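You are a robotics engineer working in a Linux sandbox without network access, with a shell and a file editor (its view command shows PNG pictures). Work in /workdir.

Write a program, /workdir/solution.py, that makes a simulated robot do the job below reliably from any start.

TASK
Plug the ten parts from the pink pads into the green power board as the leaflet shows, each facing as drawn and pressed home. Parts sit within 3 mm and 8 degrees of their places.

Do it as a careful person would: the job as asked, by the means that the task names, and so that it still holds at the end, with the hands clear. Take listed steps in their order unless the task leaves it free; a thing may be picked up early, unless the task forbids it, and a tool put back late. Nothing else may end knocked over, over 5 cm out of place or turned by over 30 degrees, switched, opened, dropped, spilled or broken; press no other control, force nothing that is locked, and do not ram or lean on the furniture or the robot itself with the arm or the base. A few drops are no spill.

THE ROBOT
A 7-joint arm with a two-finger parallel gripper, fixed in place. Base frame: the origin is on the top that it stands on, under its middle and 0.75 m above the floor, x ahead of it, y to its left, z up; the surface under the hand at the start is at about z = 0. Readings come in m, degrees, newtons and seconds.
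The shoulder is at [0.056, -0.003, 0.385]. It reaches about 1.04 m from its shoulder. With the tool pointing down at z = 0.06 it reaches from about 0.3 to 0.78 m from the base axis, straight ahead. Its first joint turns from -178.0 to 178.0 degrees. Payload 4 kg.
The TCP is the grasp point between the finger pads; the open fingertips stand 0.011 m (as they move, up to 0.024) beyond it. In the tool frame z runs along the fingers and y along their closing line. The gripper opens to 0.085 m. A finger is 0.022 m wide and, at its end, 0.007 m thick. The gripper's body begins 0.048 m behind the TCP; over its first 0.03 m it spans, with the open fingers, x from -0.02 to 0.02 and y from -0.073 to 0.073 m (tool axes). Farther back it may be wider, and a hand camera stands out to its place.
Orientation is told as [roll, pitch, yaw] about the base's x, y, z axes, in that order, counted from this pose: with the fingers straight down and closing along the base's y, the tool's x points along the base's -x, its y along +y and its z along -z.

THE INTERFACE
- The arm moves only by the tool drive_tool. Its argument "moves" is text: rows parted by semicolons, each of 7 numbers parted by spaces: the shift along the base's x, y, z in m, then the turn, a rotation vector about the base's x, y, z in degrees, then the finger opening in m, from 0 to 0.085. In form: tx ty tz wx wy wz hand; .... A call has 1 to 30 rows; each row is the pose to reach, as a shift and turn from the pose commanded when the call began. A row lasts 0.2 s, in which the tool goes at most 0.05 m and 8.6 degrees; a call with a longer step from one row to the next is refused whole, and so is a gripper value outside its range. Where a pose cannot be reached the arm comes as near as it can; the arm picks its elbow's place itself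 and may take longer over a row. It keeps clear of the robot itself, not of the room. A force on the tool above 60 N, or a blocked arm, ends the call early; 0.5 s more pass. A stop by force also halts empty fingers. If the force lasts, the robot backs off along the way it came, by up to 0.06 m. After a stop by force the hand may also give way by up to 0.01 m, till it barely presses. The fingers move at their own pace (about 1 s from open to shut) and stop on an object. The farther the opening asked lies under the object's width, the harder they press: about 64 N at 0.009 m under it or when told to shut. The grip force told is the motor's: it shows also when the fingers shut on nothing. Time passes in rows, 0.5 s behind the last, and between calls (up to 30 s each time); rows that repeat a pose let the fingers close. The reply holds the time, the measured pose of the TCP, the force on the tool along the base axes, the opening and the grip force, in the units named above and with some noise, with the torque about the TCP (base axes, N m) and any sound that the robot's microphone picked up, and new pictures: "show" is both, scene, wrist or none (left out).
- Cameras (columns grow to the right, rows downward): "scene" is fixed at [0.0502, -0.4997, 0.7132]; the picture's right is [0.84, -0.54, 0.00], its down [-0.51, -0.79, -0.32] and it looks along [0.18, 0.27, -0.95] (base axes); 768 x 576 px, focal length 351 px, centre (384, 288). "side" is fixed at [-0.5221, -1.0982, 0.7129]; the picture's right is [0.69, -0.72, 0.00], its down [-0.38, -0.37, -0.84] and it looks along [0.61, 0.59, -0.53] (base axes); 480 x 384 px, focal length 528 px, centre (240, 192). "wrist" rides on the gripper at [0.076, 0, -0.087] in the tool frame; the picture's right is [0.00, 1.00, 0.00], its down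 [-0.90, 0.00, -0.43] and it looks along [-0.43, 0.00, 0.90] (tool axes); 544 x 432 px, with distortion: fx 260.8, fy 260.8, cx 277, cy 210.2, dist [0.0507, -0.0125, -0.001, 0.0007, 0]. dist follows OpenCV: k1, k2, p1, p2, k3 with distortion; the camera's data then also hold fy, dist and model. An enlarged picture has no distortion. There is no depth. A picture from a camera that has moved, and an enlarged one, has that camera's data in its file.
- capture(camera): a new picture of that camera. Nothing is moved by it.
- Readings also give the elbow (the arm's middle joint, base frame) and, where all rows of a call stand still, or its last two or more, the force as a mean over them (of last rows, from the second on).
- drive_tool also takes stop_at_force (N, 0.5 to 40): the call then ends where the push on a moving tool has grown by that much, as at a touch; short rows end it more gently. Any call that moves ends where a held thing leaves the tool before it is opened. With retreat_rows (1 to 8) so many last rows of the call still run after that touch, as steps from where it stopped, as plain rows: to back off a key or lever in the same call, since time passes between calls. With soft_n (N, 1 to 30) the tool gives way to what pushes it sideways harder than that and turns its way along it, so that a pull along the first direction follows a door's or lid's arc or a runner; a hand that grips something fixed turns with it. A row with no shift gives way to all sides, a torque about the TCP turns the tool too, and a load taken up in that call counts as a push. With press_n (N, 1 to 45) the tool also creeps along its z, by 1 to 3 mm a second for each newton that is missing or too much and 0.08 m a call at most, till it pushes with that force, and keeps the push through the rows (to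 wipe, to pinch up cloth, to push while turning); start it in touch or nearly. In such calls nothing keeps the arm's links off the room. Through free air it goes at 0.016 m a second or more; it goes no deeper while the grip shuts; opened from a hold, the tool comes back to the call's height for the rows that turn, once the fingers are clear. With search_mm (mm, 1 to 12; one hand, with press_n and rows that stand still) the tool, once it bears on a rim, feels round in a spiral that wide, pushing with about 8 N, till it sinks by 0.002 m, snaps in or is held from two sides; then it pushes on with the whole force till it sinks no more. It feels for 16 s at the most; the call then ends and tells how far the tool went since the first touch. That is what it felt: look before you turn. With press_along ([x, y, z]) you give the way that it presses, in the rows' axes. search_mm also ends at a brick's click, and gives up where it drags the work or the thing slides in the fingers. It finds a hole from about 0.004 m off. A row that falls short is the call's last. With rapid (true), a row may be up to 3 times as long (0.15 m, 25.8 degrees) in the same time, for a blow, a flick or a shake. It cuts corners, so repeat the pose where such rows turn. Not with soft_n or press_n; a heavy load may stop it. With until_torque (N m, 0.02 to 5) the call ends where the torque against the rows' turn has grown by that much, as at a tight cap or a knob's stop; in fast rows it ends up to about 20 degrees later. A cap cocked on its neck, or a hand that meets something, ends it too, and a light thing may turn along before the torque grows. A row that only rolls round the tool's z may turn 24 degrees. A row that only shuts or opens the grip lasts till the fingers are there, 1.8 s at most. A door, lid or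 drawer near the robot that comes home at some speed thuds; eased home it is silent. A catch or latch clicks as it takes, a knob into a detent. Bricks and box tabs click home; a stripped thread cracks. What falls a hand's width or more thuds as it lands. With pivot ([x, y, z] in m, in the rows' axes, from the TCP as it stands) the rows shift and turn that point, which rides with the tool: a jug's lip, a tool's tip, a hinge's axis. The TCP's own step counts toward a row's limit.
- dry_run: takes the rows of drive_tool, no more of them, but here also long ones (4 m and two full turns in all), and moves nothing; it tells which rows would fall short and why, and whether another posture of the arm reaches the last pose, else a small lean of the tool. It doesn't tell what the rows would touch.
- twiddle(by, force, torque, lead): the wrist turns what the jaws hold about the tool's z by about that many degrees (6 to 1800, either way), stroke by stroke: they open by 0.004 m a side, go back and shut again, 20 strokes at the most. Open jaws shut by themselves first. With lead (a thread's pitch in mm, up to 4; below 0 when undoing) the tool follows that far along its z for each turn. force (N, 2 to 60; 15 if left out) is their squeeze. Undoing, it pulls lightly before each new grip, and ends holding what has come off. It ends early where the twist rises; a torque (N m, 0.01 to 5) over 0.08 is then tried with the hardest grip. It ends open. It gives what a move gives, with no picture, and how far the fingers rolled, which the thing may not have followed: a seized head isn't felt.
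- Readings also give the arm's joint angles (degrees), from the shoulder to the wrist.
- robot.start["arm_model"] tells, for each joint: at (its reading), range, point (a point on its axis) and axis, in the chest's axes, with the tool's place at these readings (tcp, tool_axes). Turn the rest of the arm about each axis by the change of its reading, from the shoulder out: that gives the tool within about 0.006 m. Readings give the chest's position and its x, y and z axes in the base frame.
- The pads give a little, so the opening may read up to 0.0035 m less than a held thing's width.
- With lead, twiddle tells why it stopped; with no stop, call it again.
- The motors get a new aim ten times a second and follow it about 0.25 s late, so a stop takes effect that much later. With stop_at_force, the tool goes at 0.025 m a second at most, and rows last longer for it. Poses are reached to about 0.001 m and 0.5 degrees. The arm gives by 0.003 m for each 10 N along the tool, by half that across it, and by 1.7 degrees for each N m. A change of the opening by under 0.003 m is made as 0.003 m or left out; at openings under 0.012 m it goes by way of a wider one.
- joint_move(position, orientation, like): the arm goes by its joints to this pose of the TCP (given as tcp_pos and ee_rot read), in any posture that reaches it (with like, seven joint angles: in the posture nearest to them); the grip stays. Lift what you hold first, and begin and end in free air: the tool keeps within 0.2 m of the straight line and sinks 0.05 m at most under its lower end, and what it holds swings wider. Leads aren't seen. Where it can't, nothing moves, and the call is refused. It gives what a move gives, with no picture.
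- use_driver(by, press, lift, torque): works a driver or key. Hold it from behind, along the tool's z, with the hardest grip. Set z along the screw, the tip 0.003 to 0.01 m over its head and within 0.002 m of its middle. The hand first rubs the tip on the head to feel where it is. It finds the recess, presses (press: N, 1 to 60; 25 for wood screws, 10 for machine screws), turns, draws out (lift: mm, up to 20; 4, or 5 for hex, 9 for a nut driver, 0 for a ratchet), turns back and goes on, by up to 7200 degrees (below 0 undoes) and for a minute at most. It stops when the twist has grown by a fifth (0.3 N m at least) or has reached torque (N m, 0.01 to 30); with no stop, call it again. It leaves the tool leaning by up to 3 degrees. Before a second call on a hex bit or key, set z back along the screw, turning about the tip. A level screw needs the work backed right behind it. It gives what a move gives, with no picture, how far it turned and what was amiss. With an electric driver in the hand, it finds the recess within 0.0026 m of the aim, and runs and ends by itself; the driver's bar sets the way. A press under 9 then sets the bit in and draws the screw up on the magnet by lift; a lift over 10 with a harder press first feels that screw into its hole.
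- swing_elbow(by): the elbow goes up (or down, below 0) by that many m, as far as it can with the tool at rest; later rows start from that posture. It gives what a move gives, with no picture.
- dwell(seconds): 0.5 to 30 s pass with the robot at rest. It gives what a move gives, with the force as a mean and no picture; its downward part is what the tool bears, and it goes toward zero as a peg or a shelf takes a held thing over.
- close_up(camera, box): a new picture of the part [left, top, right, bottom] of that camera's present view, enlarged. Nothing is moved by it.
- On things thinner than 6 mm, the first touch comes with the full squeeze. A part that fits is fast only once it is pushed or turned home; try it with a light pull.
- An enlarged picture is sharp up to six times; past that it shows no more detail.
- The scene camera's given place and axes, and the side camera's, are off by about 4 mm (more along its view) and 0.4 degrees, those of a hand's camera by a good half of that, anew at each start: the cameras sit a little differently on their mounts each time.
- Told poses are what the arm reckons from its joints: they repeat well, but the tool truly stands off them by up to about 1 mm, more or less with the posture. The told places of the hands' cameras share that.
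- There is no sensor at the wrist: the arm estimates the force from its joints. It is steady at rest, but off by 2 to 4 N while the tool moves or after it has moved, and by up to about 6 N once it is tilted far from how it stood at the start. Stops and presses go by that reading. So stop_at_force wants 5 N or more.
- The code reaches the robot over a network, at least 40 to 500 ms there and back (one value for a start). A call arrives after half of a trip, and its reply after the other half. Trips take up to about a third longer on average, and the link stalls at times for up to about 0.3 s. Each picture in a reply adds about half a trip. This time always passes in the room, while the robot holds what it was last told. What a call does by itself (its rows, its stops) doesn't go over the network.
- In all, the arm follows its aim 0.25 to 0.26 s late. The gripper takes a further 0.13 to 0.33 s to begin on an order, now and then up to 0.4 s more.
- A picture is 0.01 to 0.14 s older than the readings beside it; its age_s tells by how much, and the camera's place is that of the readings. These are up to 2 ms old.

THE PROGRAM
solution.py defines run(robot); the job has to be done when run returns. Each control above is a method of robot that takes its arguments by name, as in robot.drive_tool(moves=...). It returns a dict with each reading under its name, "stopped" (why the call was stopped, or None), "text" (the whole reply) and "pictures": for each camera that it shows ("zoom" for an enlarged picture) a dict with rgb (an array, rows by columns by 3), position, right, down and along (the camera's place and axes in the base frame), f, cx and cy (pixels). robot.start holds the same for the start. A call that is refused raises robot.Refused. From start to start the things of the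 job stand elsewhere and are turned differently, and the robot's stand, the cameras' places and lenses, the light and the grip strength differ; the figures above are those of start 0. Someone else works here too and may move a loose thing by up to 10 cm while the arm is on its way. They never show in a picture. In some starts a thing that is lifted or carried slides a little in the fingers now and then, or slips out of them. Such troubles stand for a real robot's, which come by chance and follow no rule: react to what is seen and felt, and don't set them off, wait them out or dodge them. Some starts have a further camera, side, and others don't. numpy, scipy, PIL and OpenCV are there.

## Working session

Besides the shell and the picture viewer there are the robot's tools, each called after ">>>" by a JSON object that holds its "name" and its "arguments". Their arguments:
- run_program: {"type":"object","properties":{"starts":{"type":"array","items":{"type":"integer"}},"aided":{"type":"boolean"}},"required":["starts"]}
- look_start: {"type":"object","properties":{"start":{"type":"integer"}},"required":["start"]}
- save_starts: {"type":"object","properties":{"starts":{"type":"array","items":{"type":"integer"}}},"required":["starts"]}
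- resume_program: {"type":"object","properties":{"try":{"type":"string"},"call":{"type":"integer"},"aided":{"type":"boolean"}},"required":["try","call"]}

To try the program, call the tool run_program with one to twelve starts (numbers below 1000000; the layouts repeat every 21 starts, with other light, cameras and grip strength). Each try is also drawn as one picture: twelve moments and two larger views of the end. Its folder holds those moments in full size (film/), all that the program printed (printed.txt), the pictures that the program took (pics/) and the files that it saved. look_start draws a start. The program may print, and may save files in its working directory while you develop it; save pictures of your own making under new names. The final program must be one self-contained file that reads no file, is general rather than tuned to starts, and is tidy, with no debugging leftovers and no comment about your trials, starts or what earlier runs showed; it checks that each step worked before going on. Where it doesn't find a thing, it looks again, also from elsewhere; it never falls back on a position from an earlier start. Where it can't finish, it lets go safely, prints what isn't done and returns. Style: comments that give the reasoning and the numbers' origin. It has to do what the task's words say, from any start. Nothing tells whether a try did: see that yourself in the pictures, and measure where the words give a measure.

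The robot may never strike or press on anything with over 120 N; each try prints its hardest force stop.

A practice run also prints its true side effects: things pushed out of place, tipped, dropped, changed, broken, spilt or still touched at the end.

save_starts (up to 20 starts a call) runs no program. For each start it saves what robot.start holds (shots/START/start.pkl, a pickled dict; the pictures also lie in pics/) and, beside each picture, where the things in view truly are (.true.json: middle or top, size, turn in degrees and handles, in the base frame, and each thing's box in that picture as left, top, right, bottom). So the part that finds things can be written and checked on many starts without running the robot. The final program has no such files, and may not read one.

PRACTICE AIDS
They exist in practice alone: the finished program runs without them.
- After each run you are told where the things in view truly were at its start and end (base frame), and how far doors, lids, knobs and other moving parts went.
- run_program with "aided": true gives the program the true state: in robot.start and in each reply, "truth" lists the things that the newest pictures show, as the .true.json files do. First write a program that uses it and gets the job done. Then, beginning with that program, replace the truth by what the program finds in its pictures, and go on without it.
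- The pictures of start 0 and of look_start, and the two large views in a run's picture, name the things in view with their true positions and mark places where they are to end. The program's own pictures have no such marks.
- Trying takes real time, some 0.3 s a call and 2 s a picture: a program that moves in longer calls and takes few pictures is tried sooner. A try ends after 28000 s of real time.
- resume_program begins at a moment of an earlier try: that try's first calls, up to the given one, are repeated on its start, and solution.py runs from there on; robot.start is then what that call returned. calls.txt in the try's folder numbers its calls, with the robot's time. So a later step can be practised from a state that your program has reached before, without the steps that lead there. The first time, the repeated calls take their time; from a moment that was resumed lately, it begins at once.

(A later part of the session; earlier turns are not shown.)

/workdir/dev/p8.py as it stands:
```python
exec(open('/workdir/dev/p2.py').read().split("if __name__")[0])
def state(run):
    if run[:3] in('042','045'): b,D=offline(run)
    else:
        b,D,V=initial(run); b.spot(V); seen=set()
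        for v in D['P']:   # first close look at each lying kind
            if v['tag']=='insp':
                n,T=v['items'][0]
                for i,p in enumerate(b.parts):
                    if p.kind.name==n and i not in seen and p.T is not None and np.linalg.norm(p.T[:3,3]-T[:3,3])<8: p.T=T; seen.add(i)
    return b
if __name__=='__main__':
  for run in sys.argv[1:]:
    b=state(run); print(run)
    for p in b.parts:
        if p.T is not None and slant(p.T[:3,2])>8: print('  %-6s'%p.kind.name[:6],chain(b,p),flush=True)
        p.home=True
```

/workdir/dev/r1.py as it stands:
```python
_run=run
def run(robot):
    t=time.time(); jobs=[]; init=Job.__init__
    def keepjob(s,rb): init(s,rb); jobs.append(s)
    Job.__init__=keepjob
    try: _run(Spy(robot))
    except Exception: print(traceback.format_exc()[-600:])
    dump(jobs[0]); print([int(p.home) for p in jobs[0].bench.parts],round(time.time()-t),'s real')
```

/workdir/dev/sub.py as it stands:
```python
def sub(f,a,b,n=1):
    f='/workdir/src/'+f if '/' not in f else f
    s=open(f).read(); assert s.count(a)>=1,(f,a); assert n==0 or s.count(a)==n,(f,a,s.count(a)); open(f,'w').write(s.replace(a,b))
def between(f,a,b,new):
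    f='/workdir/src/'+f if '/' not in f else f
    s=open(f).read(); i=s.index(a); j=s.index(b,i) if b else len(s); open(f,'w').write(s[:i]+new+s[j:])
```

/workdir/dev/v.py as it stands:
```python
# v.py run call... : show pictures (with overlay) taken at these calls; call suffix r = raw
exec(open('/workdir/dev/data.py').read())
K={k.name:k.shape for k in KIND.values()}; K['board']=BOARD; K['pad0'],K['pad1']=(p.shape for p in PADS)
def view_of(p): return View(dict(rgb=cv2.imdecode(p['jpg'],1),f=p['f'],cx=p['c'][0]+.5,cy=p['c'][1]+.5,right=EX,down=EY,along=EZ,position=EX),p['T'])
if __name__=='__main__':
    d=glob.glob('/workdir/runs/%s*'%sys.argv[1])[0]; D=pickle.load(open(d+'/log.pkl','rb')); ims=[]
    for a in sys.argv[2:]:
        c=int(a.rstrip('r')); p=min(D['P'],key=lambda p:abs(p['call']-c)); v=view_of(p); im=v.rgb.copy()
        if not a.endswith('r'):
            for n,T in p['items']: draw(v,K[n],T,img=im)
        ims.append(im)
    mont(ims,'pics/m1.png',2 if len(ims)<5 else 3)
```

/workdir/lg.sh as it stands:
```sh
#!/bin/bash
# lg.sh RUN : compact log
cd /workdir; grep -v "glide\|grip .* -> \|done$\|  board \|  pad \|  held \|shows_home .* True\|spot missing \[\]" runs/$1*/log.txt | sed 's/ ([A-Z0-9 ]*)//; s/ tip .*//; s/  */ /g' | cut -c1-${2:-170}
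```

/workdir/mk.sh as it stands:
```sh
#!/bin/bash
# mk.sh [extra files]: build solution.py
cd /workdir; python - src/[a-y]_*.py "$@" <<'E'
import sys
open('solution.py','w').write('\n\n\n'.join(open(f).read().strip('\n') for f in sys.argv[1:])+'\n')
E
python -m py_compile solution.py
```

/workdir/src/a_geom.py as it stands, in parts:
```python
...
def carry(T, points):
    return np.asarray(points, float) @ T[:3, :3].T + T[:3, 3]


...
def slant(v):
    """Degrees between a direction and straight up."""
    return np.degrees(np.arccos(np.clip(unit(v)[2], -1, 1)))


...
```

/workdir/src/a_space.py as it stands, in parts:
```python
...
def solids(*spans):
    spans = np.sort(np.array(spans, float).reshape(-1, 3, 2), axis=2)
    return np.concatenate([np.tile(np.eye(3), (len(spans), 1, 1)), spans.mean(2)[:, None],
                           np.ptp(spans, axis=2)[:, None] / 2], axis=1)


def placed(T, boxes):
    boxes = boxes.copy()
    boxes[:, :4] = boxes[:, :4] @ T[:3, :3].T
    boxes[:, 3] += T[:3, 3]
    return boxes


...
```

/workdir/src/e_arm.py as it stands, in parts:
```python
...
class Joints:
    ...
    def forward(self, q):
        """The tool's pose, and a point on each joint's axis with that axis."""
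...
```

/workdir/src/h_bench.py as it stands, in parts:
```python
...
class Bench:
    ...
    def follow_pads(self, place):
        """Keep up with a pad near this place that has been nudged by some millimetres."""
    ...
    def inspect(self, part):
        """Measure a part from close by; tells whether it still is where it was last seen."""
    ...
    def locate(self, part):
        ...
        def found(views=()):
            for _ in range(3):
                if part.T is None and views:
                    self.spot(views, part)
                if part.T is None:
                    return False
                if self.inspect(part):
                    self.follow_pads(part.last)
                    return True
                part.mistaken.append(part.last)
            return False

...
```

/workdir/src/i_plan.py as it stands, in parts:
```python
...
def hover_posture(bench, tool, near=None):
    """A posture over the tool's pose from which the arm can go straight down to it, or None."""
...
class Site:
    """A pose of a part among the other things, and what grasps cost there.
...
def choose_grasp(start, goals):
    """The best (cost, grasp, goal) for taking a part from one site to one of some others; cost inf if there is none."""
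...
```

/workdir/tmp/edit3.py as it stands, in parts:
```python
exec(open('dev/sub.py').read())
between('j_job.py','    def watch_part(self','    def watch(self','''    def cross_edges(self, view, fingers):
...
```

```bash
cd /workdir; grep -h "PLAN controller" runs/03[89]*/log.txt runs/047*/log.txt | cut -c1-140; cat > dev/q8.py <<'E'
exec(open("/workdir/dev/p8.py").read().split("\nif __"+"name__")[0])
for run in sys.argv[1:]:
    b=state(run); p=b.parts[0]
    for out in (435,500,800):
        b.clutter=placed(b.row,solids(*[((-1500,1500),(side*o,side*1500),(0,h)) for side in(1,-1) for o,h in((115,32),(230,95),(330,200),(out,1000))]))
        c,g,site=choose_grasp(Site(b,p,p.T),[Site(b,p,b.board@p.socket.home,0,True,True)])
        if g is None: print(run,out,'none'); continue
        tool=p.T@g.G; q=hover_posture(b,tool); print(run,out,'c%.1f b%.1f w%.0f lean%.0f'%(c,g.bite,g.width,slant(-tool[:3,2])),b.arm.joints.forward(q)[1][3].round(),np.degrees(q).round())
E
python dev/q8.py 047_start257 047_start251 045_start224 038_start0 045_start227
```

```text
[36] PLAN controller (MCU) at [82.4,-174.2,16.7] tilt0 TWO w18.0 bite2.2 ax1 lean 15/15 camup tip [-3.6,0.0,4.1]
[79] PLAN controller (MCU) at [65.3,-641.5,11.7] tilt0 dir w18.0 bite2.0 ax1 lean 0/0 camdn tip [2.0,0.0,2.1]
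[128] PLAN controller (MCU) at [66.0,-641.7,11.9] tilt0 dir w18.0 bite2.0 ax1 lean 0/0 camdn tip [2.0,0.0,2.1]
[182] PLAN controller (MCU) at [39.1,-577.2,15.4] tilt99 TWO w45.7 bite1.9 ax0 lean 26/55 camup tip [-0.8,-3.9,-3.7]
[222] PLAN controller (MCU) at [-4.0,-589.8,13.1] tilt178 TWO w45.7 bite2.9 ax0 lean 2/2 camdn tip [-0.8,4.0,5.4]
[259] PLAN controller (MCU) at [-3.6,-589.5,13.2] tilt178 TWO w18.0 bite4.6 ax1 lean 13/13 camup tip [2.3,0.0,2.8]
[287] PLAN controller (MCU) at [48.9,-204.1,13.5] tilt178 TWO w18.0 bite5.0 ax1 lean 8/8 camup tip [0.4,0.0,4.2]
[317] PLAN controller (MCU) at [49.3,-204.1,13.4] tilt178 TWO w18.0 bite5.0 ax1 lean 8/8 camup tip [0.4,0.0,4.2]
[958] PLAN controller (MCU) at [50.0,-203.2,13.5] tilt178 TWO w18.0 bite5.0 ax1 lean 8/8 camup tip [0.4,0.0,4.2]
[994] PLAN controller (MCU) at [64.7,-643.6,13.2] tilt178 TWO w45.7 bite2.9 ax0 lean 2/2 camup tip [-0.8,0.0,5.4]
[1023] PLAN controller (MCU) at [64.7,-643.9,13.5] tilt178 TWO w45.7 bite3.2 ax0 lean 2/2 camup tip [-0.8,0.0,5.7]
[1052] PLAN controller (MCU) at [64.8,-643.7,12.9] tilt178 TWO w45.7 bite2.6 ax0 lean 2/2 camup tip [-0.8,0.0,5.1]
[1078] PLAN controller (MCU) at [65.3,-643.7,13.2] tilt178 TWO w45.7 bite2.9 ax0 lean 2/2 camup tip [-0.8,0.0,5.4]
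[1101] PLAN controller (MCU) at [65.1,-643.8,13.5] tilt178 TWO w45.7 bite3.2 ax0 lean 2/2 camup tip [-0.8,0.0,5.7]
[1124] PLAN controller (MCU) at [65.3,-643.7,13.3] tilt178 TWO w45.7 bite2.9 ax0 lean 2/2 camup tip [-0.8,0.0,5.4]
[1147] PLAN controller (MCU) at [65.3,-643.7,13.2] tilt178 TWO w45.7 bite2.9 ax0 lean 2/2 camup tip [-0.8,0.0,5.4]
[1185] PLAN controller (MCU) at [65.0,-643.8,13.3] tilt178 TWO w45.7 bite2.9 ax0 lean 2/2 camup tip [-0.8,0.0,5.4]
[1209] PLAN controller (MCU) at [65.1,-643.8,13.2] tilt178 TWO w45.7 bite2.9 ax0 lean 2/2 camup tip [-0.8,0.0,5.4]
[1230] PLAN controller (MCU) at [65.1,-643.4,13.4] tilt178 TWO w45.7 bite3.2 ax0 lean 2/2 camup tip [-0.8,0.0,5.7]
[1254] PLAN controller (MCU) at [64.8,-643.6,13.2] tilt178 TWO w45.7 bite2.9 ax0 lean 2/2 camup tip [-0.8,0.0,5.4]
[1278] PLAN controller (MCU) at [64.8,-643.9,13.2] tilt178 TWO w45.7 bite2.9 ax0 lean 2/2 camup tip [-0.8,0.0,5.4]
[1301] PLAN controller (MCU) at [65.2,-643.7,13.6] tilt178 TWO w45.7 bite3.2 ax0 lean 2/2 camup tip [-0.8,0.0,5.7]
[1332] PLAN controller (MCU) at [64.9,-643.7,13.3] tilt178 TWO w45.7 bite3.2 ax0 lean 2/2 camup tip [-0.8,0.0,5.7]
[1363] PLAN controller (MCU) at [64.6,-643.6,13.2] tilt178 TWO w45.7 bite2.9 ax0 lean 2/2 camup tip [-0.8,0.0,5.4]
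[39] PLAN controller (MCU) at [197.6,-60.8,17.1] tilt0 dir w45.7 bite6.0 ax0 lean 30/30 camup tip [-0.8,-3.6,1.0]
[39] PLAN controller (MCU) at [82.3,-174.4,17.5] tilt0 TWO>0 w18.0 bite3.0 ax1 lean 15/15 camup tip [0.3,0.0,3.1]
[80] PLAN controller (MCU) at [-3.8,-589.3,11.8] tilt0 dir w45.7 bite6.0 ax0 lean 0/0 camdn tip [-0.8,-0.0,-1.9]
[40] PLAN controller (MCU) at [197.7,-60.7,16.9] tilt1 dir w45.7 bite6.2 ax0 lean 29/30 camup tip [-0.8,-3.7,0.9]
[36] PLAN controller (MCU) at [72.6,-202.6,16.9] tilt0 TWO>0 w18.0 bite2.6 ax1 lean 10/10 camdn tip [0.2,0.0,2.9]
[74] PLAN controller (MCU) at [-6.6,-598.1,11.6] tilt0 dir w45.7 bite6.0 ax0 lean 0/0 camdn tip [-0.8,0.0,-1.9]
[43] PLAN controller (MCU) at [99.4,-191.0,16.8] tilt1 dir w45.7 bite6.0 ax0 lean 44/45 camup tip [-0.8,-3.3,2.9]
[43] PLAN controller (MCU) at [100.2,-191.4,17.2] tilt0 dir 3s w45.7 bite5.1 ax0 lean 40/40 camup tip [-0.8,0.3,0.5]
[39] PLAN controller (MCU) at [109.6,-164.8,17.4] tilt0 TWO>0 63s w18.0 bite2.9 ax1 lean 15/15 camup tip [-3.8,0.0,3.3]
[79] PLAN controller (MCU) at [68.5,-636.2,11.9] tilt1 dir 2s w45.7 bite6.0 ax0 lean 6/5 camup tip [-0.8,-0.4,-1.5]
[40] PLAN controller (MCU) at [98.3,-175.1,17.1] tilt0 TWO>0 54s w18.0 bite2.6 ax1 lean 15/15 camup tip [-3.7,0.0,3.6]
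[74] PLAN controller (MCU) at [73.9,-625.6,11.8] tilt0 dir 0s w45.7 bite6.0 ax0 lean 5/5 camup tip [-0.8,-0.4,-1.5]
[38] PLAN controller (MCU) at [198.2,-60.5,16.9] tilt1 dir 2s w45.7 bite6.3 ax0 lean 39/40 camup tip [-0.8,-6.0,2.3]
047_start257 435 c33.7 b2.4 w18 lean15 [ 174. -277.  681.] [ -66.   45.   24.  140.  -55.   23. -132.]
047_start257 500 c33.7 b2.4 w18 lean15 [ 174. -277.  681.] [ -66.   45.   24.  140.  -55.   23. -132.]
047_start257 800 c33.7 b2.4 w18 lean15 [ 174. -277.  681.] [ -66.   45.   24.  140.  -55.   23. -132.]
047_start251 435 c33.5 b2.4 w18 lean15 [ 211. -263.  677.] [ -59.   46.   27.  141.  -60.   24. -125.]
047_start251 500 c33.5 b2.4 w18 lean15 [ 211. -263.  677.] [ -59.   46.   27.  141.  -60.   24. -125.]
047_start251 800 c33.5 b2.4 w18 lean15 [ 211. -263.  677.] [ -59.   46.   27.  141.  -60.   24. -125.]
045_start224 435 c33.4 b2.4 w18 lean15 [ 176. -282.  675.] [ -67.   46.   29.  139.  -55.   25. -121.]
045_start224 500 c33.4 b2.4 w18 lean15 [ 176. -282.  675.] [ -67.   46.   29.  139.  -55.   25. -121.]
045_start224 800 c33.4 b2.4 w18 lean15 [ 176. -282.  675.] [ -67.   46.   29.  139.  -55.   25. -121.]
038_start0 435 c33.6 b2.4 w18 lean15 [ 178. -281.  675.] [ -66.   46.   28.  140.  -58.   25. -125.]
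038_start0 500 c33.6 b2.4 w18 lean15 [ 178. -281.  675.] [ -66.   46.   28.  140.  -58.   25. -125.]
038_start0 800 c33.6 b2.4 w18 lean15 [ 178. -281.  675.] [ -66.   46.   28.  140.  -58.   25. -125.]
045_start227 435 c33.6 b2.4 w18 lean16 [ 117. -293.  682.] [ -78.   45.   22.  139.  -58.   25. -124.]
045_start227 500 c8.3 b2.7 w46 lean45 [ 410. -130.  578.] [ -19.   62.   28.  126.   -3.   35. -144.]
045_start227 800 c8.3 b2.7 w46 lean45 [ 410. -130.  578.] [ -19.   62.   28.  126.   -3.   35. -144.]
```

```bash
cd /workdir && awk -F'[][]' '$2>=699 && $2<=768' runs/047_start257/log.txt | cut -c1-130 | head -40; sed -n '701,712p' runs/047_start257/calls.txt | cut -c1-200; python dev/v.py 047_start257 697 699 714 716 765 767
```

```text
[699] inspect blue fuse (15 A) True 0.75/0.88 [61.8,-698.9,8.2]
[700]   pad 0.80 [0.5,-0.2,-0.6]
[700] PLAN NOROOM blue fuse (15 A) [61.8,-698.9,8.2] 1s
[701]    grip 0.0 -> 0.0 46N F [2.0,-1.5,-0.6]
[706]    glide z31.7 aim31.9 xy [0.2,-0.2] F [3.0,0.0,-1.0] gap0.0 SNAP 
[708]    glide z33.5 aim31.9 xy [0.3,-1.0] F [2.0,-1.0,0.0] gap0.0 SNAP 
[711] shove done
[716] inspect blue fuse (15 A) True 0.40/0.74 [61.0,-698.0,7.0]
[717]   pad 0.67 [-0.1,-0.5,-0.6]
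[717] PLAN NOROOM blue fuse (15 A) [61.0,-698.0,7.0] 1s
[717] !! shove Lost the fingers find no room at the blue fuse (15 A)
[719] recovered
[734] board [68.3,-418.8,22.0] -90.0
[744] spot missing []
[750] inspect blue fuse (15 A) True 0.79/0.89 [61.4,-698.3,7.5]
[751]   pad 0.80 [0.1,0.2,-0.8]
[751] PLAN NOROOM blue fuse (15 A) [61.4,-698.3,7.5] 1s
[752]    grip 0.0 -> 0.0 46N F [2.1,-0.5,-0.3]
[757]    glide z34.7 aim34.7 xy [-0.2,-0.2] F [2.0,2.0,-1.0] gap0.0 SNAP 
[759]    glide z36.0 aim34.7 xy [-1.0,-4.2] F [2.0,1.0,3.0] gap0.0 SNAP stopped in r
[762] shove done
[767] inspect blue fuse (15 A) True 0.54/0.91 [64.1,-681.6,8.1]
[768]   pad 0.72 [0.5,0.3,-0.8]
[768] PLAN blue fuse (15 A) at [64.1,-681.6,8.1] tilt87 TWO>86 6s w19.1 bite2.9 ax0 lean 12/11 camdn tip [0.0,-1.2,3.9]
701 1300.5 s drive_tool
702 1302.1 s joint_move
703 1304.5 s joint_move
704 1307.7 s joint_move
705 1310.9 s joint_move
706 1314.7 s drive_tool
707 1315.9 s drive_tool
708 1319.9 s drive_tool
709 1321.5 s drive_tool
710 1323.3 s drive_tool
711 1324.9 s drive_tool
712 1327.5 s joint_move
```

View /workdir/pics/m1.png

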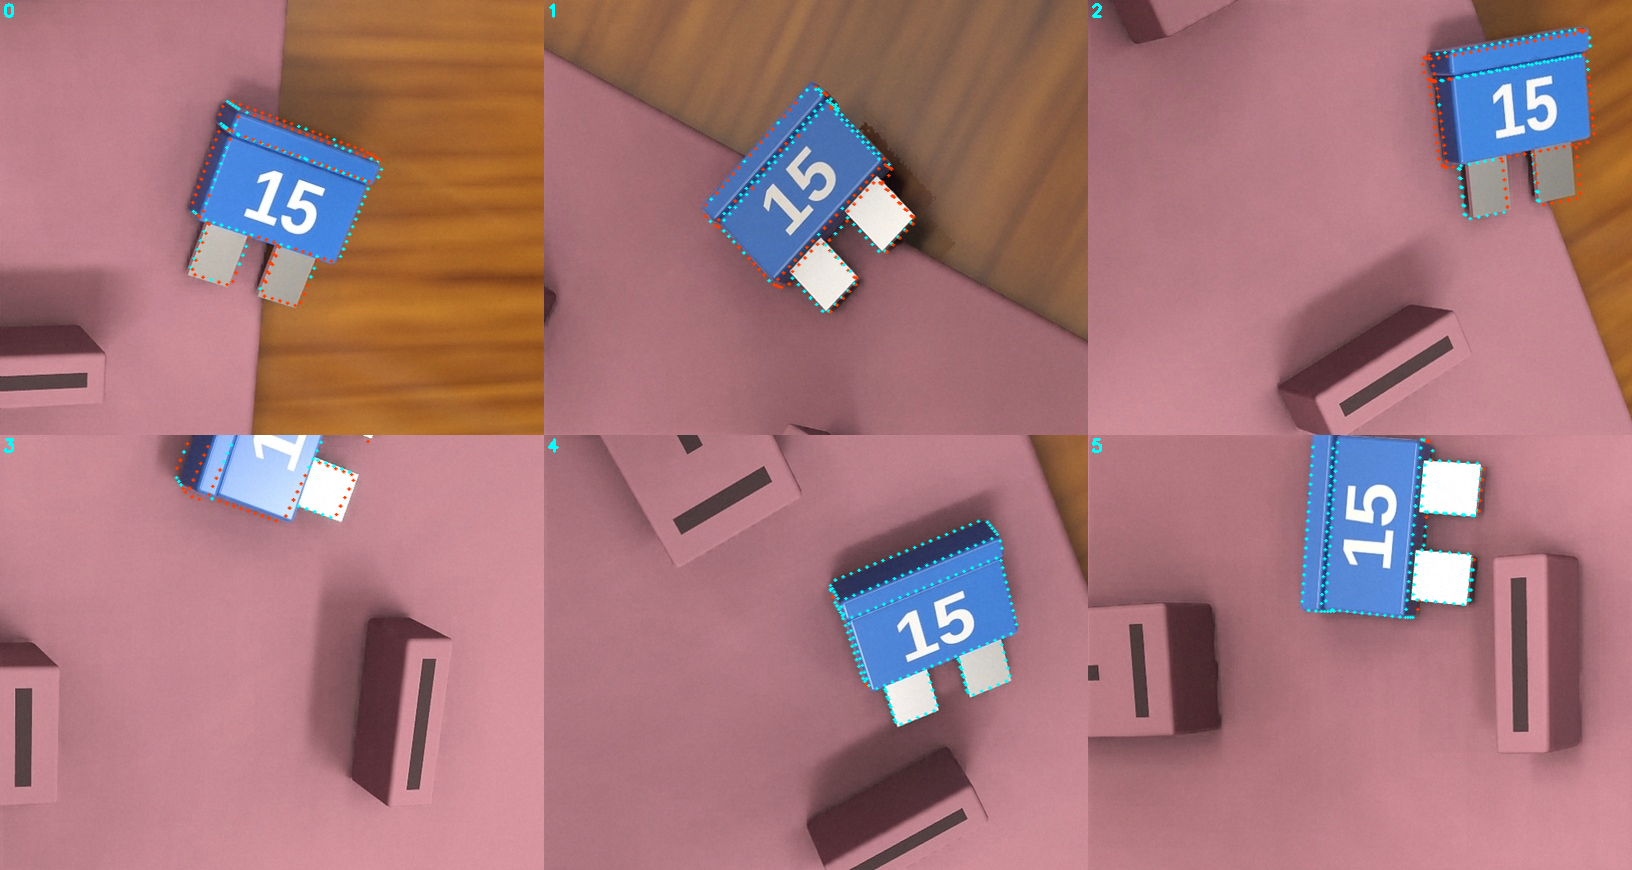

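```bash
cd /workdir && for r in 047_start259 047_start249 046_start228; do grep -B3 "shove done" runs/$r/log.txt | grep glide | cut -c1-100; echo; done; grep -h "glide" runs/047_start259/log.txt | sed -n 1,12p | cut -c1-100
```

```text
[494]    glide z27.0 aim27.5 xy [0.4,0.6] F [1.0,-1.0,-3.0] gap0.0 SNAP 
[495]    glide z27.5 aim27.5 xy [0.4,0.4] F [1.0,-1.0,-3.0] gap0.0 SNAP 
[496]    glide z27.1 aim27.5 xy [-0.4,-0.1] F [1.0,-1.0,-3.0] gap0.0 SNAP 

[489]    glide z31.1 aim31.4 xy [0.2,-0.0] F [0.0,0.0,-0.0] gap0.0 SNAP 
[491]    glide z31.9 aim31.4 xy [0.2,0.1] F [-1.0,-0.0,-1.0] gap0.0 SNAP 

[197]    glide z31.4 aim31.8 xy [-0.1,0.1] F [1.0,-1.0,2.0] gap0.0 SNAP 
[199]    glide z33.2 aim31.8 xy [1.0,-0.2] F [6.0,-1.0,2.0] gap0.0 SNAP 
[211]    glide z33.1 aim33.3 xy [0.3,0.6] F [1.0,-0.0,2.0] gap0.0 SNAP 
[213]    glide z34.2 aim33.3 xy [-0.3,-0.3] F [-1.0,-2.0,3.0] gap0.0 SNAP 
[228]    glide z34.4 aim33.9 xy [0.1,0.1] F [1.0,-3.0,-0.0] gap0.0 SNAP 
[229]    glide z34.1 aim33.9 xy [0.3,0.1] F [0.0,-4.0,1.0] gap0.0 SNAP 
[230]    glide z33.8 aim33.9 xy [-0.4,-0.2] F [1.0,-3.0,1.0] gap0.0 SNAP 
[245]    glide z33.5 aim33.2 xy [-0.2,-0.2] F [2.0,-3.0,3.0] gap0.0 SNAP 
[247]    glide z33.0 aim33.2 xy [-0.0,-0.3] F [2.0,-2.0,4.0] gap0.0 SNAP 
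[248]    glide z33.2 aim33.2 xy [0.2,0.7] F [1.0,-3.0,2.0] gap0.0 SNAP 
[262]    glide z33.7 aim34.3 xy [0.3,0.8] F [1.0,-2.0,2.0] gap0.0 SNAP 
[264]    glide z34.8 aim34.3 xy [0.2,-0.5] F [3.0,-1.0,2.0] gap0.0 SNAP 
[278]    glide z33.4 aim34.0 xy [-0.1,0.3] F [0.0,-4.0,1.0] gap0.0 SNAP 
[280]    glide z34.0 aim34.0 xy [0.2,-0.2] F [1.0,-3.0,2.0] gap0.0 SNAP 
[281]    glide z34.2 aim34.0 xy [-0.2,-0.4] F [2.0,-1.0,2.0] gap0.0 SNAP 
[295]    glide z34.1 aim34.4 xy [0.1,0.2] F [0.0,-0.0,3.0] gap0.0 SNAP 
[297]    glide z34.2 aim34.4 xy [0.4,-0.3] F [1.0,-2.0,-0.0] gap0.0 SNAP 
[311]    glide z34.0 aim33.7 xy [-0.4,-0.0] F [2.0,-2.0,2.0] gap0.0 SNAP 
[313]    glide z33.5 aim33.7 xy [-0.1,-0.0] F [1.0,-2.0,1.0] gap0.0 SNAP 
[314]    glide z33.8 aim33.7 xy [0.0,0.1] F [3.0,-4.0,1.0] gap0.0 SNAP 
[329]    glide z31.1 aim31.5 xy [-0.1,0.0] F [1.0,-0.0,3.0] gap0.0 SNAP 
[331]    glide z31.4 aim31.5 xy [0.4,-0.5] F [3.0,-2.0,-0.0] gap0.0 SNAP 

[45]    glide z53.6 aim53.6 xy [0.2,-0.3] F [0.0,-1.0,-2.0] gap52.4  
[46]    glide z53.6 aim53.6 xy [-0.1,0.1] F [1.0,-1.0,-2.0] gap52.4  
[47]    glide z35.7 aim35.6 xy [-0.1,-0.2] F [1.0,-2.0,-3.0] gap52.4  
[63]    glide z58.0 aim57.7 xy [-0.1,0.1] F [-0.0,0.0,-1.0] gap45.6  
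[86]    glide z52.9 aim52.8 xy [0.1,-0.2] F [2.0,0.0,0.0] gap39.9 SNAP 
[87]    glide z52.8 aim52.8 xy [0.3,0.3] F [1.0,-0.0,-0.0] gap39.9 SNAP 
[88]    glide z53.0 aim52.8 xy [-0.4,-0.3] F [2.0,-1.0,-1.0] gap39.9 SNAP 
[89]    glide z53.2 aim52.8 xy [-0.1,-0.3] F [1.0,-1.0,-0.0] gap39.9 SNAP 
[90]    glide z52.0 aim52.8 xy [0.3,0.3] F [1.0,-0.0,-0.0] gap39.9 SNAP 
[91]    glide z53.3 aim52.8 xy [0.0,-0.2] F [1.0,1.0,-1.0] gap39.9 SNAP 
[92]    glide z34.8 aim34.8 xy [0.3,0.0] F [2.0,1.0,-1.0] gap39.9 SNAP 
[104]    glide z60.1 aim60.2 xy [-0.2,-0.4] F [0.0,-0.0,-1.0] gap33.8 SNAP 
```

```bash
cd /workdir && cat > tmp/edit4.py <<'E'
exec(open('dev/sub.py').read())
sub('h_bench.py','''                if self.inspect(part):
                    self.follow_pads(part.last)
                    return True
''','''                # A part that turns up 8 mm or more from the middle of the pictures is measured once more.
                if self.inspect(part) and (np.linalg.norm(carry(part.T, part.kind.shape.middle) - part.last) < 8 or self.inspect(part)):
                    self.follow_pads(part.last)
                    return True
''')
E
python tmp/edit4.py && ./mk.sh dev/hook.py dev/r1.py
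```

```text
(no output)
```

>>> {"name": "run_program", "arguments": {"starts": [252,253,254,255,256,258]}}

```text
start 252: the program ran to its end; ended at 1101 s after 668 calls; force stops 0; side effects: none; picture: runs/048_start252/film.png
truly, at the start (base frame, m): power board middle [0.026, -0.425, 0.016], turned -94.0 degrees; controller module middle [0.083, -0.174, 0.018], turned -93.0 degrees; display module middle [0.075, -0.248, 0.018], turned -3.0 degrees; driver module middle [0.029, -0.162, 0.022], turned -3.0 degrees; driver module middle [0.019, -0.245, 0.022], turned -93.0 degrees; radio module middle [-0.028, -0.201, 0.03], turned -93.0 degrees; relay middle [0.04, -0.597, 0.025], turned -4.0 degrees; relay middle [0.091, -0.685, 0.025], turned -4.0 degrees; red blade fuse middle [0.037, -0.681, 0.02], turned -94.0 degrees; blue blade fuse middle [0.125, -0.659, 0.008], turned 47.0 degrees; terminal plug middle [0.027, -0.63, 0.013], turned -9.0 degrees; relay pad middle [0.044, -0.64, 0.009], turned -94.0 degrees; module pad middle [0.029, -0.204, 0.011], turned -93.0 degrees
truly, at the end (base frame, m): power board middle [0.026, -0.426, 0.016], turned -94.0 degrees; controller module middle [0.06, -0.365, 0.032], turned -94.0 degrees; display module middle [0.002, -0.362, 0.032], turned -94.0 degrees; driver module middle [-0.002, -0.416, 0.035], turned -94.0 degrees; driver module middle [0.058, -0.42, 0.035], turned -94.0 degrees; radio module middle [0.066, -0.464, 0.044], turned -95.0 degrees; relay middle [0.025, -0.46, 0.039], turned -94.0 degrees; relay middle [-0.016, -0.457, 0.039], turned -94.0 degrees; red blade fuse middle [0.062, -0.507, 0.034], turned -94.0 degrees; blue blade fuse middle [0.025, -0.504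, 0.034], turned 86.0 degrees; terminal plug middle [-0.019, -0.501, 0.035], turned -93.0 degrees; module pad middle [0.029, -0.204, 0.011], turned -93.0 degrees; pin header offcut middle [0.176, -0.361, 0.001], turned -110.0 degrees; solder reel middle [0.215, -0.325, 0.011], turned -90.0 degrees; lamp circuit board middle [0.225, -0.42, 0.011], turned -99.0 degrees; relay pad middle [0.044, -0.64, 0.009], turned -95.0 degrees
truly, parts that move: brass wool slides from 0 (shut) to 12 (open) mm: -0 at the start, -0 to -0 on the way, -0 at the end; rover switch turns from -10 (shut) to 10 (open) degrees: -10 at the start, -10 to -10 on the way, -10 at the end
the tool fell short of its place; looking again
All ten parts are plugged in.
[1, 1, 1, 1, 1, 1, 1, 1, 1, 1] 1397 s real

start 253: the program ran to its end; ended at 1186 s after 693 calls; force stops 0; side effects: none; picture: runs/048_start253/film.png
truly, at the start (base frame, m): power board middle [0.34, -0.269, 0.016], turned -45.0 degrees; controller module middle [0.197, -0.06, 0.018], turned -45.0 degrees; display module middle [0.288, -0.119, 0.012], turned -156.0 degrees; driver module middle [0.153, -0.092, 0.022], turned 45.0 degrees; driver module middle [0.209, -0.186, 0.014], turned -94.0 degrees; radio module middle [0.144, -0.16, 0.03], turned -45.0 degrees; relay middle [0.581, -0.383, 0.01], turned 32.0 degrees; relay middle [0.553, -0.418, 0.025], turned 45.0 degrees; red blade fuse middle [0.515, -0.457, 0.02], turned -45.0 degrees; blue blade fuse middle [0.416, -0.37, 0.002], turned 54.0 degrees; terminal plug middle [0.47, -0.532, 0.01], turned 1.0 degrees; relay pad middle [0.488, -0.424, 0.009], turned -45.0 degrees; module pad middle [0.184, -0.12, 0.011], turned -45.0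 degrees; pin header offcut middle [0.38, -0.13, 0.001], turned -65.0 degrees
truly, at the end (base frame, m): power board middle [0.34, -0.269, 0.016], turned -45.0 degrees; controller module middle [0.317, -0.203, 0.032], turned -45.0 degrees; display module middle [0.276, -0.245, 0.032], turned -45.0 degrees; driver module middle [0.357, -0.241, 0.035], turned -45.0 degrees; driver module middle [0.315, -0.283, 0.035], turned -45.0 degrees; radio module middle [0.394, -0.262, 0.044], turned -45.0 degrees; relay middle [0.365, -0.291, 0.039], turned -45.0 degrees; relay middle [0.336, -0.321, 0.039], turned -45.0 degrees; red blade fuse middle [0.425, -0.294, 0.034], turned -45.0 degrees; blue blade fuse middle [0.398, -0.321, 0.034], turned 135.0 degrees; terminal plug middle [0.367, -0.352, 0.035], turned -44.0 degrees; pin header offcut middle [0.38, -0.13, 0.001], turned -65.0 degrees; relay pad middle [0.488, -0.424, 0.009], turned -45.0 degrees; module pad middle [0.183, -0.121, 0.011], turned -45.0 degrees; lamp circuit board middle [0.456, -0.138, 0.011], turned -54.0 degrees; solder reel middle [0.382, -0.078, 0.011], turned -45.0 degrees
truly, parts that move: brass wool slides from 0 (shut) to 12 (open) mm: -0 at the start, -0 to -0 on the way, -0 at the end; rover switch turns from -10 (shut) to 10 (open) degrees: -10 at the start, -10 to -10 on the way, -10 at the end
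All ten parts are plugged in.
[1, 1, 1, 1, 1, 1, 1, 1, 1, 1] 1397 s real

start 254: the program ran to its end; ended at 1995 s after 1054 calls; force stops 0; side effects: none; picture: runs/048_start254/film.png
truly, at the start (base frame, m): power board middle [0.042, -0.427, 0.016], turned -92.0 degrees; controller module middle [0.097, -0.186, 0.018], turned -92.0 degrees; display module middle [0.09, -0.26, 0.018], turned -2.0 degrees; driver module middle [0.043, -0.175, 0.022], turned -2.0 degrees; driver module middle [0.034, -0.259, 0.022], turned -92.0 degrees; radio module middle [-0.013, -0.215, 0.03], turned -92.0 degrees; relay middle [0.043, -0.567, 0.013], turned 135.0 degrees; relay middle [0.106, -0.689, 0.025], turned -1.0 degrees; red blade fuse middle [0.052, -0.688, 0.02], turned -91.0 degrees; blue blade fuse middle [0.108, -0.579, 0.008], turned -1.0 degrees; terminal plug middle [0.004, -0.733, 0.009], turned 124.0 degrees; pliers middle [0.208, -0.583, 0.008], turned -73.0 degrees; lamp circuit board middle [0.225, -0.42, 0.011], turned -99.0 degrees; pin header offcut middle [0.273, -0.481, 0.001], turned -60.0 degrees; pin header offcut middle [0.176, -0.361, 0.001], turned -110.0 degrees; pin header offcut middle [0.29, -0.464, 0.001], turned 10.0 degrees
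truly, at the end (base frame, m): power board middle [0.042, -0.428, 0.016], turned -92.0 degrees; controller module middle [0.075, -0.367, 0.032], turned -93.0 degrees; display module middle [0.017, -0.365, 0.032], turned -92.0 degrees; driver module middle [0.014, -0.419, 0.035], turned -92.0 degrees; driver module middle [0.074, -0.421, 0.035], turned -92.0 degrees; radio module middle [0.083, -0.464, 0.044], turned -92.0 degrees; relay middle [0.043, -0.462, 0.039], turned -93.0 degrees; relay middle [0.001, -0.46, 0.039], turned -93.0 degrees; red blade fuse middle [0.081, -0.508, 0.034], turned -92.0 degrees; blue blade fuse middle [0.043, -0.506, 0.034], turned -92.0 degrees; terminal plug middle [-0.001, -0.504, 0.035], turned -93.0 degrees; pin header offcut middle [0.176, -0.361, 0.001], turned -110.0 degrees; lamp circuit board middle [0.225, -0.42, 0.011], turned -99.0 degrees; solder reel middle [0.215, -0.325, 0.011], turned -90.0 degrees; pin header offcut middle [0.273, -0.481, 0.001], turned -60.0 degrees; pin header offcut middle [0.29, -0.464, 0.001], turned 10.0 degrees
truly, parts that move: brass wool slides from 0 (shut) to 12 (open) mm: -0 at the start, -0 to -0 on the way, -0 at the end
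the part slipped out of the fingers; looking again
the part slipped out of the fingers; looking again
All ten parts are plugged in.
[1, 1, 1, 1, 1, 1, 1, 1, 1, 1] 2413 s real

start 255: the program ran to its end; ended at 972 s after 608 calls; force stops 0; side effects: none; picture: runs/048_start255/film.png
truly, at the start (base frame, m): power board middle [0.057, -0.43, 0.016], turned -99.0 degrees; controller module middle [0.099, -0.184, 0.018], turned -96.0 degrees; display module middle [0.121, -0.279, 0.01], turned 94.0 degrees; driver module middle [0.046, -0.17, 0.022], turned -6.0 degrees; driver module middle [0.031, -0.253, 0.022], turned -96.0 degrees; radio module middle [-0.013, -0.206, 0.03], turned -96.0 degrees; relay middle [0.032, -0.578, 0.014], turned -12.0 degrees; relay middle [0.095, -0.687, 0.025], turned 0.0 degrees; red blade fuse middle [0.041, -0.687, 0.02], turned -90.0 degrees; blue blade fuse middle [0.129, -0.685, 0.007], turned 47.0 degrees; terminal plug middle [-0.009, -0.684, 0.013], turned 105.0 degrees; pin header offcut middle [0.176, -0.361, 0.001], turned -110.0 degrees; lamp circuit board middle [0.225, -0.42, 0.011], turned -99.0 degrees; solder reel middle [0.215, -0.325, 0.011], turned -90.0 degrees; pliers middle [0.208, -0.583, 0.008], turned -73.0 degrees; pin header offcut middle [0.273, -0.481, 0.001], turned -60.0 degrees
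truly, at the end (base frame, m): power board middle [0.057, -0.431, 0.016], turned -99.0 degrees; controller module middle [0.097, -0.374, 0.032], turned -99.0 degrees; display module middle [0.039, -0.365, 0.032], turned -99.0 degrees; driver module middle [0.031, -0.419, 0.035], turned -99.0 degrees; driver module middle [0.09, -0.428, 0.035], turned -99.0 degrees; radio module middle [0.094, -0.471, 0.044], turned -99.0 degrees; relay middle [0.054, -0.465, 0.039], turned -99.0 degrees; relay middle [0.012, -0.458, 0.039], turned -99.0 degrees; red blade fuse middle [0.086, -0.514, 0.035], turned 81.0 degrees; blue blade fuse middle [0.049, -0.509, 0.034], turned 81.0 degrees; terminal plug middle [0.005, -0.502, 0.035], turned -99.0 degrees; lamp circuit board middle [0.225, -0.42, 0.011], turned -99.0 degrees; pliers middle [0.208, -0.583, 0.008], turned -73.0 degrees; relay pad middle [0.045, -0.645, 0.009], turned -90.0 degrees; solder reel middle [0.215, -0.325, 0.011], turned -90.0 degrees; module pad middle [0.044, -0.211, 0.011], turned -96.0 degrees
truly, parts that move: brass wool slides from 0 (shut) to 12 (open) mm: -0 at the start, -0 to -0 on the way, -0 at the end
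All ten parts are plugged in.
[1, 1, 1, 1, 1, 1, 1, 1, 1, 1] 1187 s real

start 256: the program ran to its end; ended at 4203 s after 1771 calls; force stops 0; side effects: none; picture: runs/048_start256/film.png
truly, at the start (base frame, m): power board middle [0.018, -0.434, 0.016], turned -89.0 degrees; controller module middle [0.064, -0.172, 0.018], turned -86.0 degrees; display module middle [0.065, -0.247, 0.018], turned 4.0 degrees; driver module middle [0.009, -0.167, 0.022], turned 4.0 degrees; driver module middle [0.009, -0.251, 0.022], turned -86.0 degrees; radio module middle [-0.042, -0.212, 0.03], turned -86.0 degrees; relay middle [0.126, -0.731, 0.012], turned -29.0 degrees; relay middle [0.093, -0.686, 0.025], turned -1.0 degrees; red blade fuse middle [0.039, -0.684, 0.02], turned -91.0 degrees; blue blade fuse middle [-0.026, -0.71, 0.008], turned 68.0 degrees; terminal plug middle [0.035, -0.616, 0.013], turned -97.0 degrees; lamp circuit board middle [0.225, -0.42, 0.011], turned -99.0 degrees; solder reel middle [0.215, -0.325, 0.011], turned -90.0 degrees; pin header offcut middle [0.176, -0.361, 0.001], turned -110.0 degrees; brass wool middle [0.33, -0.39, 0.022], slid to -0.0 (shut 0.0, open 0.012); pin header offcut middle [0.273, -0.481, 0.001], turned -60.0 degrees
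truly, at the end (base frame, m): power board middle [0.019, -0.435, 0.016], turned -89.0 degrees; controller module middle [0.048, -0.372, 0.032], turned -89.0 degrees; display module middle [-0.01, -0.374, 0.032], turned -89.0 degrees; driver module middle [0.256, -0.338, 0.008], turned -169.0 degrees; driver module middle [-0.009, -0.428, 0.035], turned -88.0 degrees; radio module middle [0.063, -0.468, 0.044], turned -88.0 degrees; relay middle [-0.02, -0.47, 0.039], turned -89.0 degrees; relay middle [0.022, -0.469, 0.039], turned -89.0 degrees; red blade fuse middle [0.063, -0.512, 0.034], turned 91.0 degrees; blue blade fuse middle [0.025, -0.513, 0.034], turned 91.0 degrees; terminal plug middle [-0.019, -0.514, 0.035], turned -89.0 degrees; pin header offcut middle [0.176, -0.361, 0.001], turned -110.0 degrees; relay pad middle [0.045, -0.641, 0.009], turned -91.0 degrees; lamp circuit board middle [0.225, -0.42, 0.011], turned -99.0 degrees; pliers middle [0.208, -0.583, 0.008], turned -73.0 degrees; solder reel middle [0.21, -0.332, 0.011], turned -95.0 degrees
truly, parts that move: brass wool slides from 0 (shut) to 12 (open) mm: -0 at the start, -0 to -0 on the way, -0 at the end
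the display (DISPLAY) is not where it was; looking again
the driver (DRIVE A) is not where it was; looking again
the driver (DRIVE A) is nowhere in sight; looking again
the driver (DRIVE A) is nowhere in sight
the fingers find no room at the blue fuse (15 A); looking again
the blue fuse (15 A) is not where it was; looking again
the tool fell short of its place; looking again
the blue fuse (15 A) is not where it was; looking again
the blue fuse (15 A) has slid too far in the fingers; looking again
the fingers find no room at the blue fuse (15 A)
Not plugged in: driver (DRIVE A)
[1, 1, 0, 1, 1, 1, 1, 1, 1, 1] 5240 s real

start 258: the program ran to its end; ended at 990 s after 625 calls; force stops 0; side effects: none; picture: runs/048_start258/film.png
truly, at the start (base frame, m): power board middle [0.05, -0.43, 0.016], turned -90.0 degrees; controller module middle [0.081, -0.174, 0.018], turned -87.0 degrees; display module middle [0.119, -0.264, 0.01], turned -106.0 degrees; driver module middle [0.026, -0.168, 0.022], turned 3.0 degrees; driver module middle [0.025, -0.252, 0.022], turned -87.0 degrees; radio module middle [-0.026, -0.213, 0.03], turned -87.0 degrees; relay middle [0.037, -0.571, 0.014], turned -5.0 degrees; relay middle [0.095, -0.687, 0.025], turned 0.0 degrees; red blade fuse middle [0.041, -0.687, 0.02], turned -90.0 degrees; blue blade fuse middle [0.15, -0.714, 0.002], turned -74.0 degrees; terminal plug middle [0.037, -0.732, 0.007], turned 179.0 degrees; module pad middle [0.031, -0.21, 0.011], turned -87.0 degrees; relay pad middle [0.045, -0.645, 0.009], turned -90.0 degrees
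truly, at the end (base frame, m): power board middle [0.051, -0.431, 0.016], turned -90.0 degrees; controller module middle [0.081, -0.369, 0.032], turned -90.0 degrees; display module middle [0.023, -0.37, 0.032], turned -90.0 degrees; driver module middle [0.023, -0.424, 0.035], turned -90.0 degrees; driver module middle [0.083, -0.423, 0.035], turned -90.0 degrees; radio module middle [0.094, -0.465, 0.044], turned -90.0 degrees; relay middle [0.053, -0.465, 0.039], turned -90.0 degrees; relay middle [0.011, -0.466, 0.039], turned -90.0 degrees; red blade fuse middle [0.094, -0.509, 0.034], turned -90.0 degrees; blue blade fuse middle [0.056, -0.509, 0.034], turned 90.0 degrees; terminal plug middle [0.011, -0.51, 0.035], turned -89.0 degrees; pin header offcut middle [0.176, -0.361, 0.001], turned -110.0 degrees; module pad middle [0.03, -0.209, 0.011], turned -87.0 degrees; lamp circuit board middle [0.225, -0.42, 0.011], turned -99.0 degrees; solder reel middle [0.215, -0.325, 0.011], turned -90.0 degrees; relay pad middle [0.045, -0.646, 0.009], turned -90.0 degrees
truly, parts that move: brass wool slides from 0 (shut) to 12 (open) mm: -0 at the start, -0 to -0 on the way, -0 at the end; rover switch turns from -10 (shut) to 10 (open) degrees: -10 at the start, -10 to -10 on the way, -10 at the end
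All ten parts are plugged in.
[1, 1, 1, 1, 1, 1, 1, 1, 1, 1] 1266 s real
```

```bash
cd /workdir; ./lg.sh 048_start256 140 | grep -v "watch pad" | cut -c1-140 | awk -F'[][]' '$2>=100' | head -120
```

```text
[105] PUSH controller (0.4,-0.6)5.6@2 4.2@5 3.7@9 2.5@11 1.5@16 (0.6,-0.6)-1.2@12 (0.6,-0.6)-1.2@1 SNAP
[115] inspect display True 0.86/0.84 [66.1,-248.6,16.4]
[116] PLAN display at [66.1,-248.6,16.4] tilt0 dir 1s w34.0 bite6.2 ax0 lean 10/10 camup
[121] !! pick Mishap the display is not where it was
[123] recovered
[139] board [19.6,-434.9,22.0] -89.0
[150] spot missing ['blue fuse']
[155] inspect display True 0.79/0.77 [67.0,-248.3,16.7]
[156] PLAN display at [67.0,-248.3,16.7] tilt1 dir 1s w34.0 bite6.2 ax0 lean 11/10 camup
[191] PUSH display (0.4,-0.7)5.8@1 5.2@4 4.4@8 3.9@13 3.3@18 2.6@22 2.1@26 (0.6,-0.7)-1.0@24 (0.6,-0.7)-1.0@1 SNAP
[209] inspect driver True 0.26/0.66 [12.4,-167.9,16.6]
[210] PLAN driver at [12.4,-167.9,16.6] tilt0 dir 3s w11.0 bite6.6 ax0 lean 15/15 camup
[214] !! pick Mishap the driver is not where it was
[216] recovered
[232] board [19.3,-431.5,22.0] -89.0
[248] inspect driver True 0.55/0.84 [11.4,-166.1,18.8]
[249] PLAN driver at [11.4,-166.1,18.8] tilt0 dir 3s w11.0 bite6.6 ax0 lean 15/15 camup
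[262] REFUSED joint_move it found no way there; nothing moved
[276] PUSH driver (0.4,-0.2)6.1@2 6.0@7 6.0@14 5.8@18 5.9@3 no 18
[296] PUSH driver (0.4,0.5)6.1@2 6.2@7 6.1@12 5.3@17 5.0@19 4.6@23 3.8@26 3.3@30 3.0@35 2.6@39 2.2@44 1.9@47 2.7@2 no 47
[296] !! watch_part Slipped the driver is no longer in the fingers
[304] inspect driver False -0.01/0.34 [53.6,-421.9,22.5]
[319] board [19.9,-435.0,22.0] -89.0
[330] spot missing ['driver', 'relay (RELAY 2)']
[335] spot missing ['driver']
[340] spot missing ['driver']
[345] spot missing ['driver']
[352] spot missing ['driver']
[357] spot missing ['driver']
[362] spot missing ['driver']
[368] spot missing ['driver']
[372] spot missing ['driver']
[377] spot missing ['driver']
[383] spot missing ['driver']
[383] recovered
[398] board [17.5,-433.4,22.0] -88.9
[409] spot missing ['driver', 'relay (RELAY 2)']
[414] spot missing ['driver']
[419] spot missing ['driver']
[424] spot missing ['driver']
[431] spot missing ['driver']
[436] spot missing ['driver']
[441] spot missing ['driver']
[447] spot missing ['driver']
[452] spot missing ['driver']
[457] spot missing ['driver']
[461] spot missing ['driver']
[466] inspect driver True 0.56/0.84 [10.7,-249.5,18.6]
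[467] PLAN driver at [10.7,-249.5,18.6] tilt0 dir 1s w11.4 bite8.6 ax1 lean 10/10 camup
[505] PUSH driver (0.4,-0.3)6.3@2 5.6@6 5.4@11 5.0@15 3.6@17 (0.0,-0.6)0.2@16 (0.1,-0.6)0.2@-0 SNAP
[515] inspect radio True 0.48/0.67 [-37.5,-212.7,17.9]
[516] PLAN radio at [-37.5,-212.7,17.9] tilt0 dir 1s w20.0 bite10.1 ax0 lean 10/10 camup
[556] PUSH radio (-0.2,0.3)6.3@2 5.4@6 4.9@11 2.7@12 (-0.6,0.2)0.4@12 (-0.6,0.1)0.3@4 SNAP
[566] inspect relay True 0.42/0.79 [93.9,-687.3,15.2]
[567] PLAN relay at [93.9,-687.3,15.2] tilt1 dir 1s w21.7 bite10.8 ax0 lean 5/5 camdn
[603] PUSH relay (-0.2,0.3)7.0@1 6.1@4 6.1@10 6.1@14 6.0@18 6.0@26 6.0@30 6.0@33 6.2@39 6.1@42 6.1@46 6.0@51 6.6@0 no 51
[628] PUSH relay (-0.1,0.3)7.3@1 6.2@5 5.3@8 4.9@13 4.4@16 4.0@21 3.1@24 2.7@27 (-0.3,-1.1)-1.6@24 (-0.4,-1.1)-1.6@2 SNAP
[639] inspect relay True 0.61/0.81 [130.2,-725.3,12.4]
[640] PLAN relay at [130.2,-725.3,12.4] tilt106 TWO>90 28s w21.7 bite6.1 ax0 lean 9/25 camdn
[675] inspect relay True 0.39/0.79 [-21.6,-593.9,13.7]
[676] PLAN relay at [-21.6,-593.9,13.7] tilt91 dir 1s w21.7 bite6.6 ax0 lean 46/45 camup
[702] PUSH relay (0.2,0.3)7.8@1 7.8@7 7.8@12 7.8@16 7.8@1 no 16
[713] PUSH relay (0.1,-0.2)8.1@2 8.0@7 8.0@11 8.0@17 8.0@1 no 17
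[728] PUSH relay (0.0,0.6)7.6@1 7.6@6 7.6@12 7.6@16 7.6@2 no 16
[739] PUSH relay (0.2,-0.8)7.7@1 7.7@6 7.7@11 7.7@16 7.7@2 no 16
[761] PUSH relay (-0.7,0.2)8.2@-1 7.2@3 6.3@5 5.9@10 5.3@14 4.4@17 4.0@21 3.3@24 (0.1,-0.2)-0.3@24 (0.1,-0.1)-0.3@1 SNAP
[772] inspect red fuse True 0.86/0.74 [40.2,-683.3,14.8]
[773] PLAN red fuse at [40.2,-683.3,14.8] tilt0 dir 1s w19.1 bite8.4 ax0 lean 0/0 camup
[813] PUSH red fuse (0.7,-0.5)6.7@3 5.9@6 5.4@9 5.3@13 5.0@18 4.9@23 4.5@27 4.4@31 4.1@37 (0.2,-0.5)-1.5@32 (0.1,-0.5)-1.5@3 SNAP
[824] inspect blue fuse True 0.67/0.78 [-28.3,-710.7,5.1]
[825] PLAN NOROOM blue fuse [-28.3,-710.7,5.1] 2s
[825] !! shove Lost the fingers find no room at the blue fuse
[827] recovered
[842] board [19.8,-435.8,22.0] -88.9
[853] spot missing ['driver']
[859] inspect blue fuse True 0.62/0.85 [-28.7,-710.2,9.3]
[860] PLAN blue fuse at [-28.7,-710.2,9.3] tilt87 TWO>86 9s w19.1 bite2.7 ax0 lean 28/29 camdn
[880] inspect blue fuse True 0.35/0.85 [-14.0,-595.9,6.4]
[881] PLAN blue fuse at [-14.0,-595.9,6.4] tilt86 TWO>86 11s w19.1 bite2.4 ax0 lean 1/1 camdn
[885] !! pick Mishap the blue fuse is not where it was
[887] recovered
[902] board [19.8,-435.7,22.0] -88.9
[918] inspect blue fuse True 0.66/0.85 [-11.1,-598.3,7.9]
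[919] PLAN blue fuse at [-11.1,-598.3,7.9] tilt87 SEAT 8s w19.1 bite2.4 ax0 lean 62/25 camdn
[946] !! stand Mishap the tool fell short of its place
[977] recovered
[994] board [20.4,-432.4,22.0] -88.9
[1005] spot missing ['driver']
[1010] inspect blue fuse True 0.35/0.76 [41.9,-602.7,17.1]
[1011] PLAN blue fuse at [41.9,-602.7,17.1] tilt4 dir 1s w19.1 bite5.7 ax0 lean 1/5 camup
[1014] !! pick Mishap the blue fuse is not where it was
[1016] recovered
[1030] board [18.4,-435.4,22.0] -88.9
[1041] spot missing ['driver']
[1046] inspect blue fuse True 0.25/0.71 [41.5,-604.1,15.1]
[1047] PLAN blue fuse at [41.5,-604.1,15.1] tilt5 dir 1s w19.1 bite7.5 ax0 lean 10/15 camup
[1084] PUSH blue fuse (0.2,0.3)5.9@1 4.8@3 4.5@7 4.5@12 4.6@17 4.3@20 4.4@26 4.2@30 4.2@34 3.1@38 0.9@40 -0.8@41 -1.9@43 -3.4@46 -3.4@3 no 4
[1089] !! insert Mishap the blue fuse has slid too far in the fingers
[1101] recovered
[1117] board [20.2,-433.0,22.0] -88.9
[1128] spot missing ['driver']
[1134] inspect blue fuse True 0.78/0.89 [59.8,-643.1,8.4]
[1135] PLAN blue fuse at [59.8,-643.1,8.4] tilt87 TWO>86 8s w19.1 bite3.2 ax0 lean 2/1 camup
[1163] inspect blue fuse True 0.69/0.86 [99.7,-640.7,5.5]
[1164] PLAN NOROOM blue fuse [99.7,-640.7,5.5] 1s
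[1164] !! shove Lost the fingers find no room at the blue fuse
[1168] inspect terminal plug True 0.75/0.83 [39.2,-619.0,12.0]
[1169] PLAN terminal plug at [39.2,-619.0,12.0] tilt90 dir 10s w20.8 bite3.3 ax0 lean 50/40 camdn
[1201] PUSH terminal plug (0.4,-0.1)7.4@2 6.3@5 5.9@10 5.6@13 3.6@14 3.2@18 (0.3,-0.1)0.3@18 (0.3,0.0)0.3@2 SNAP
[1216] board [19.2,-435.8,22.0] -88.9
[1225] inspect driver False -0.74/0.07 [298.1,-709.2,15.4]
[1239] board [18.6,-434.6,22.0] -88.8
[1250] spot missing ['driver']
[1255] spot missing ['driver']
[1259] spot missing ['driver']
[1264] spot missing ['driver']
[1269] spot missing ['driver']
[1292] inspect driver True 0.48/0.57 [241.3,-300.9,7.9]
[1292] PLAN NOROOM driver [241.3,-300.9,7.9] 2s
[1319] inspect driver True 0.59/0.63 [255.6,-333.0,7.2]
```

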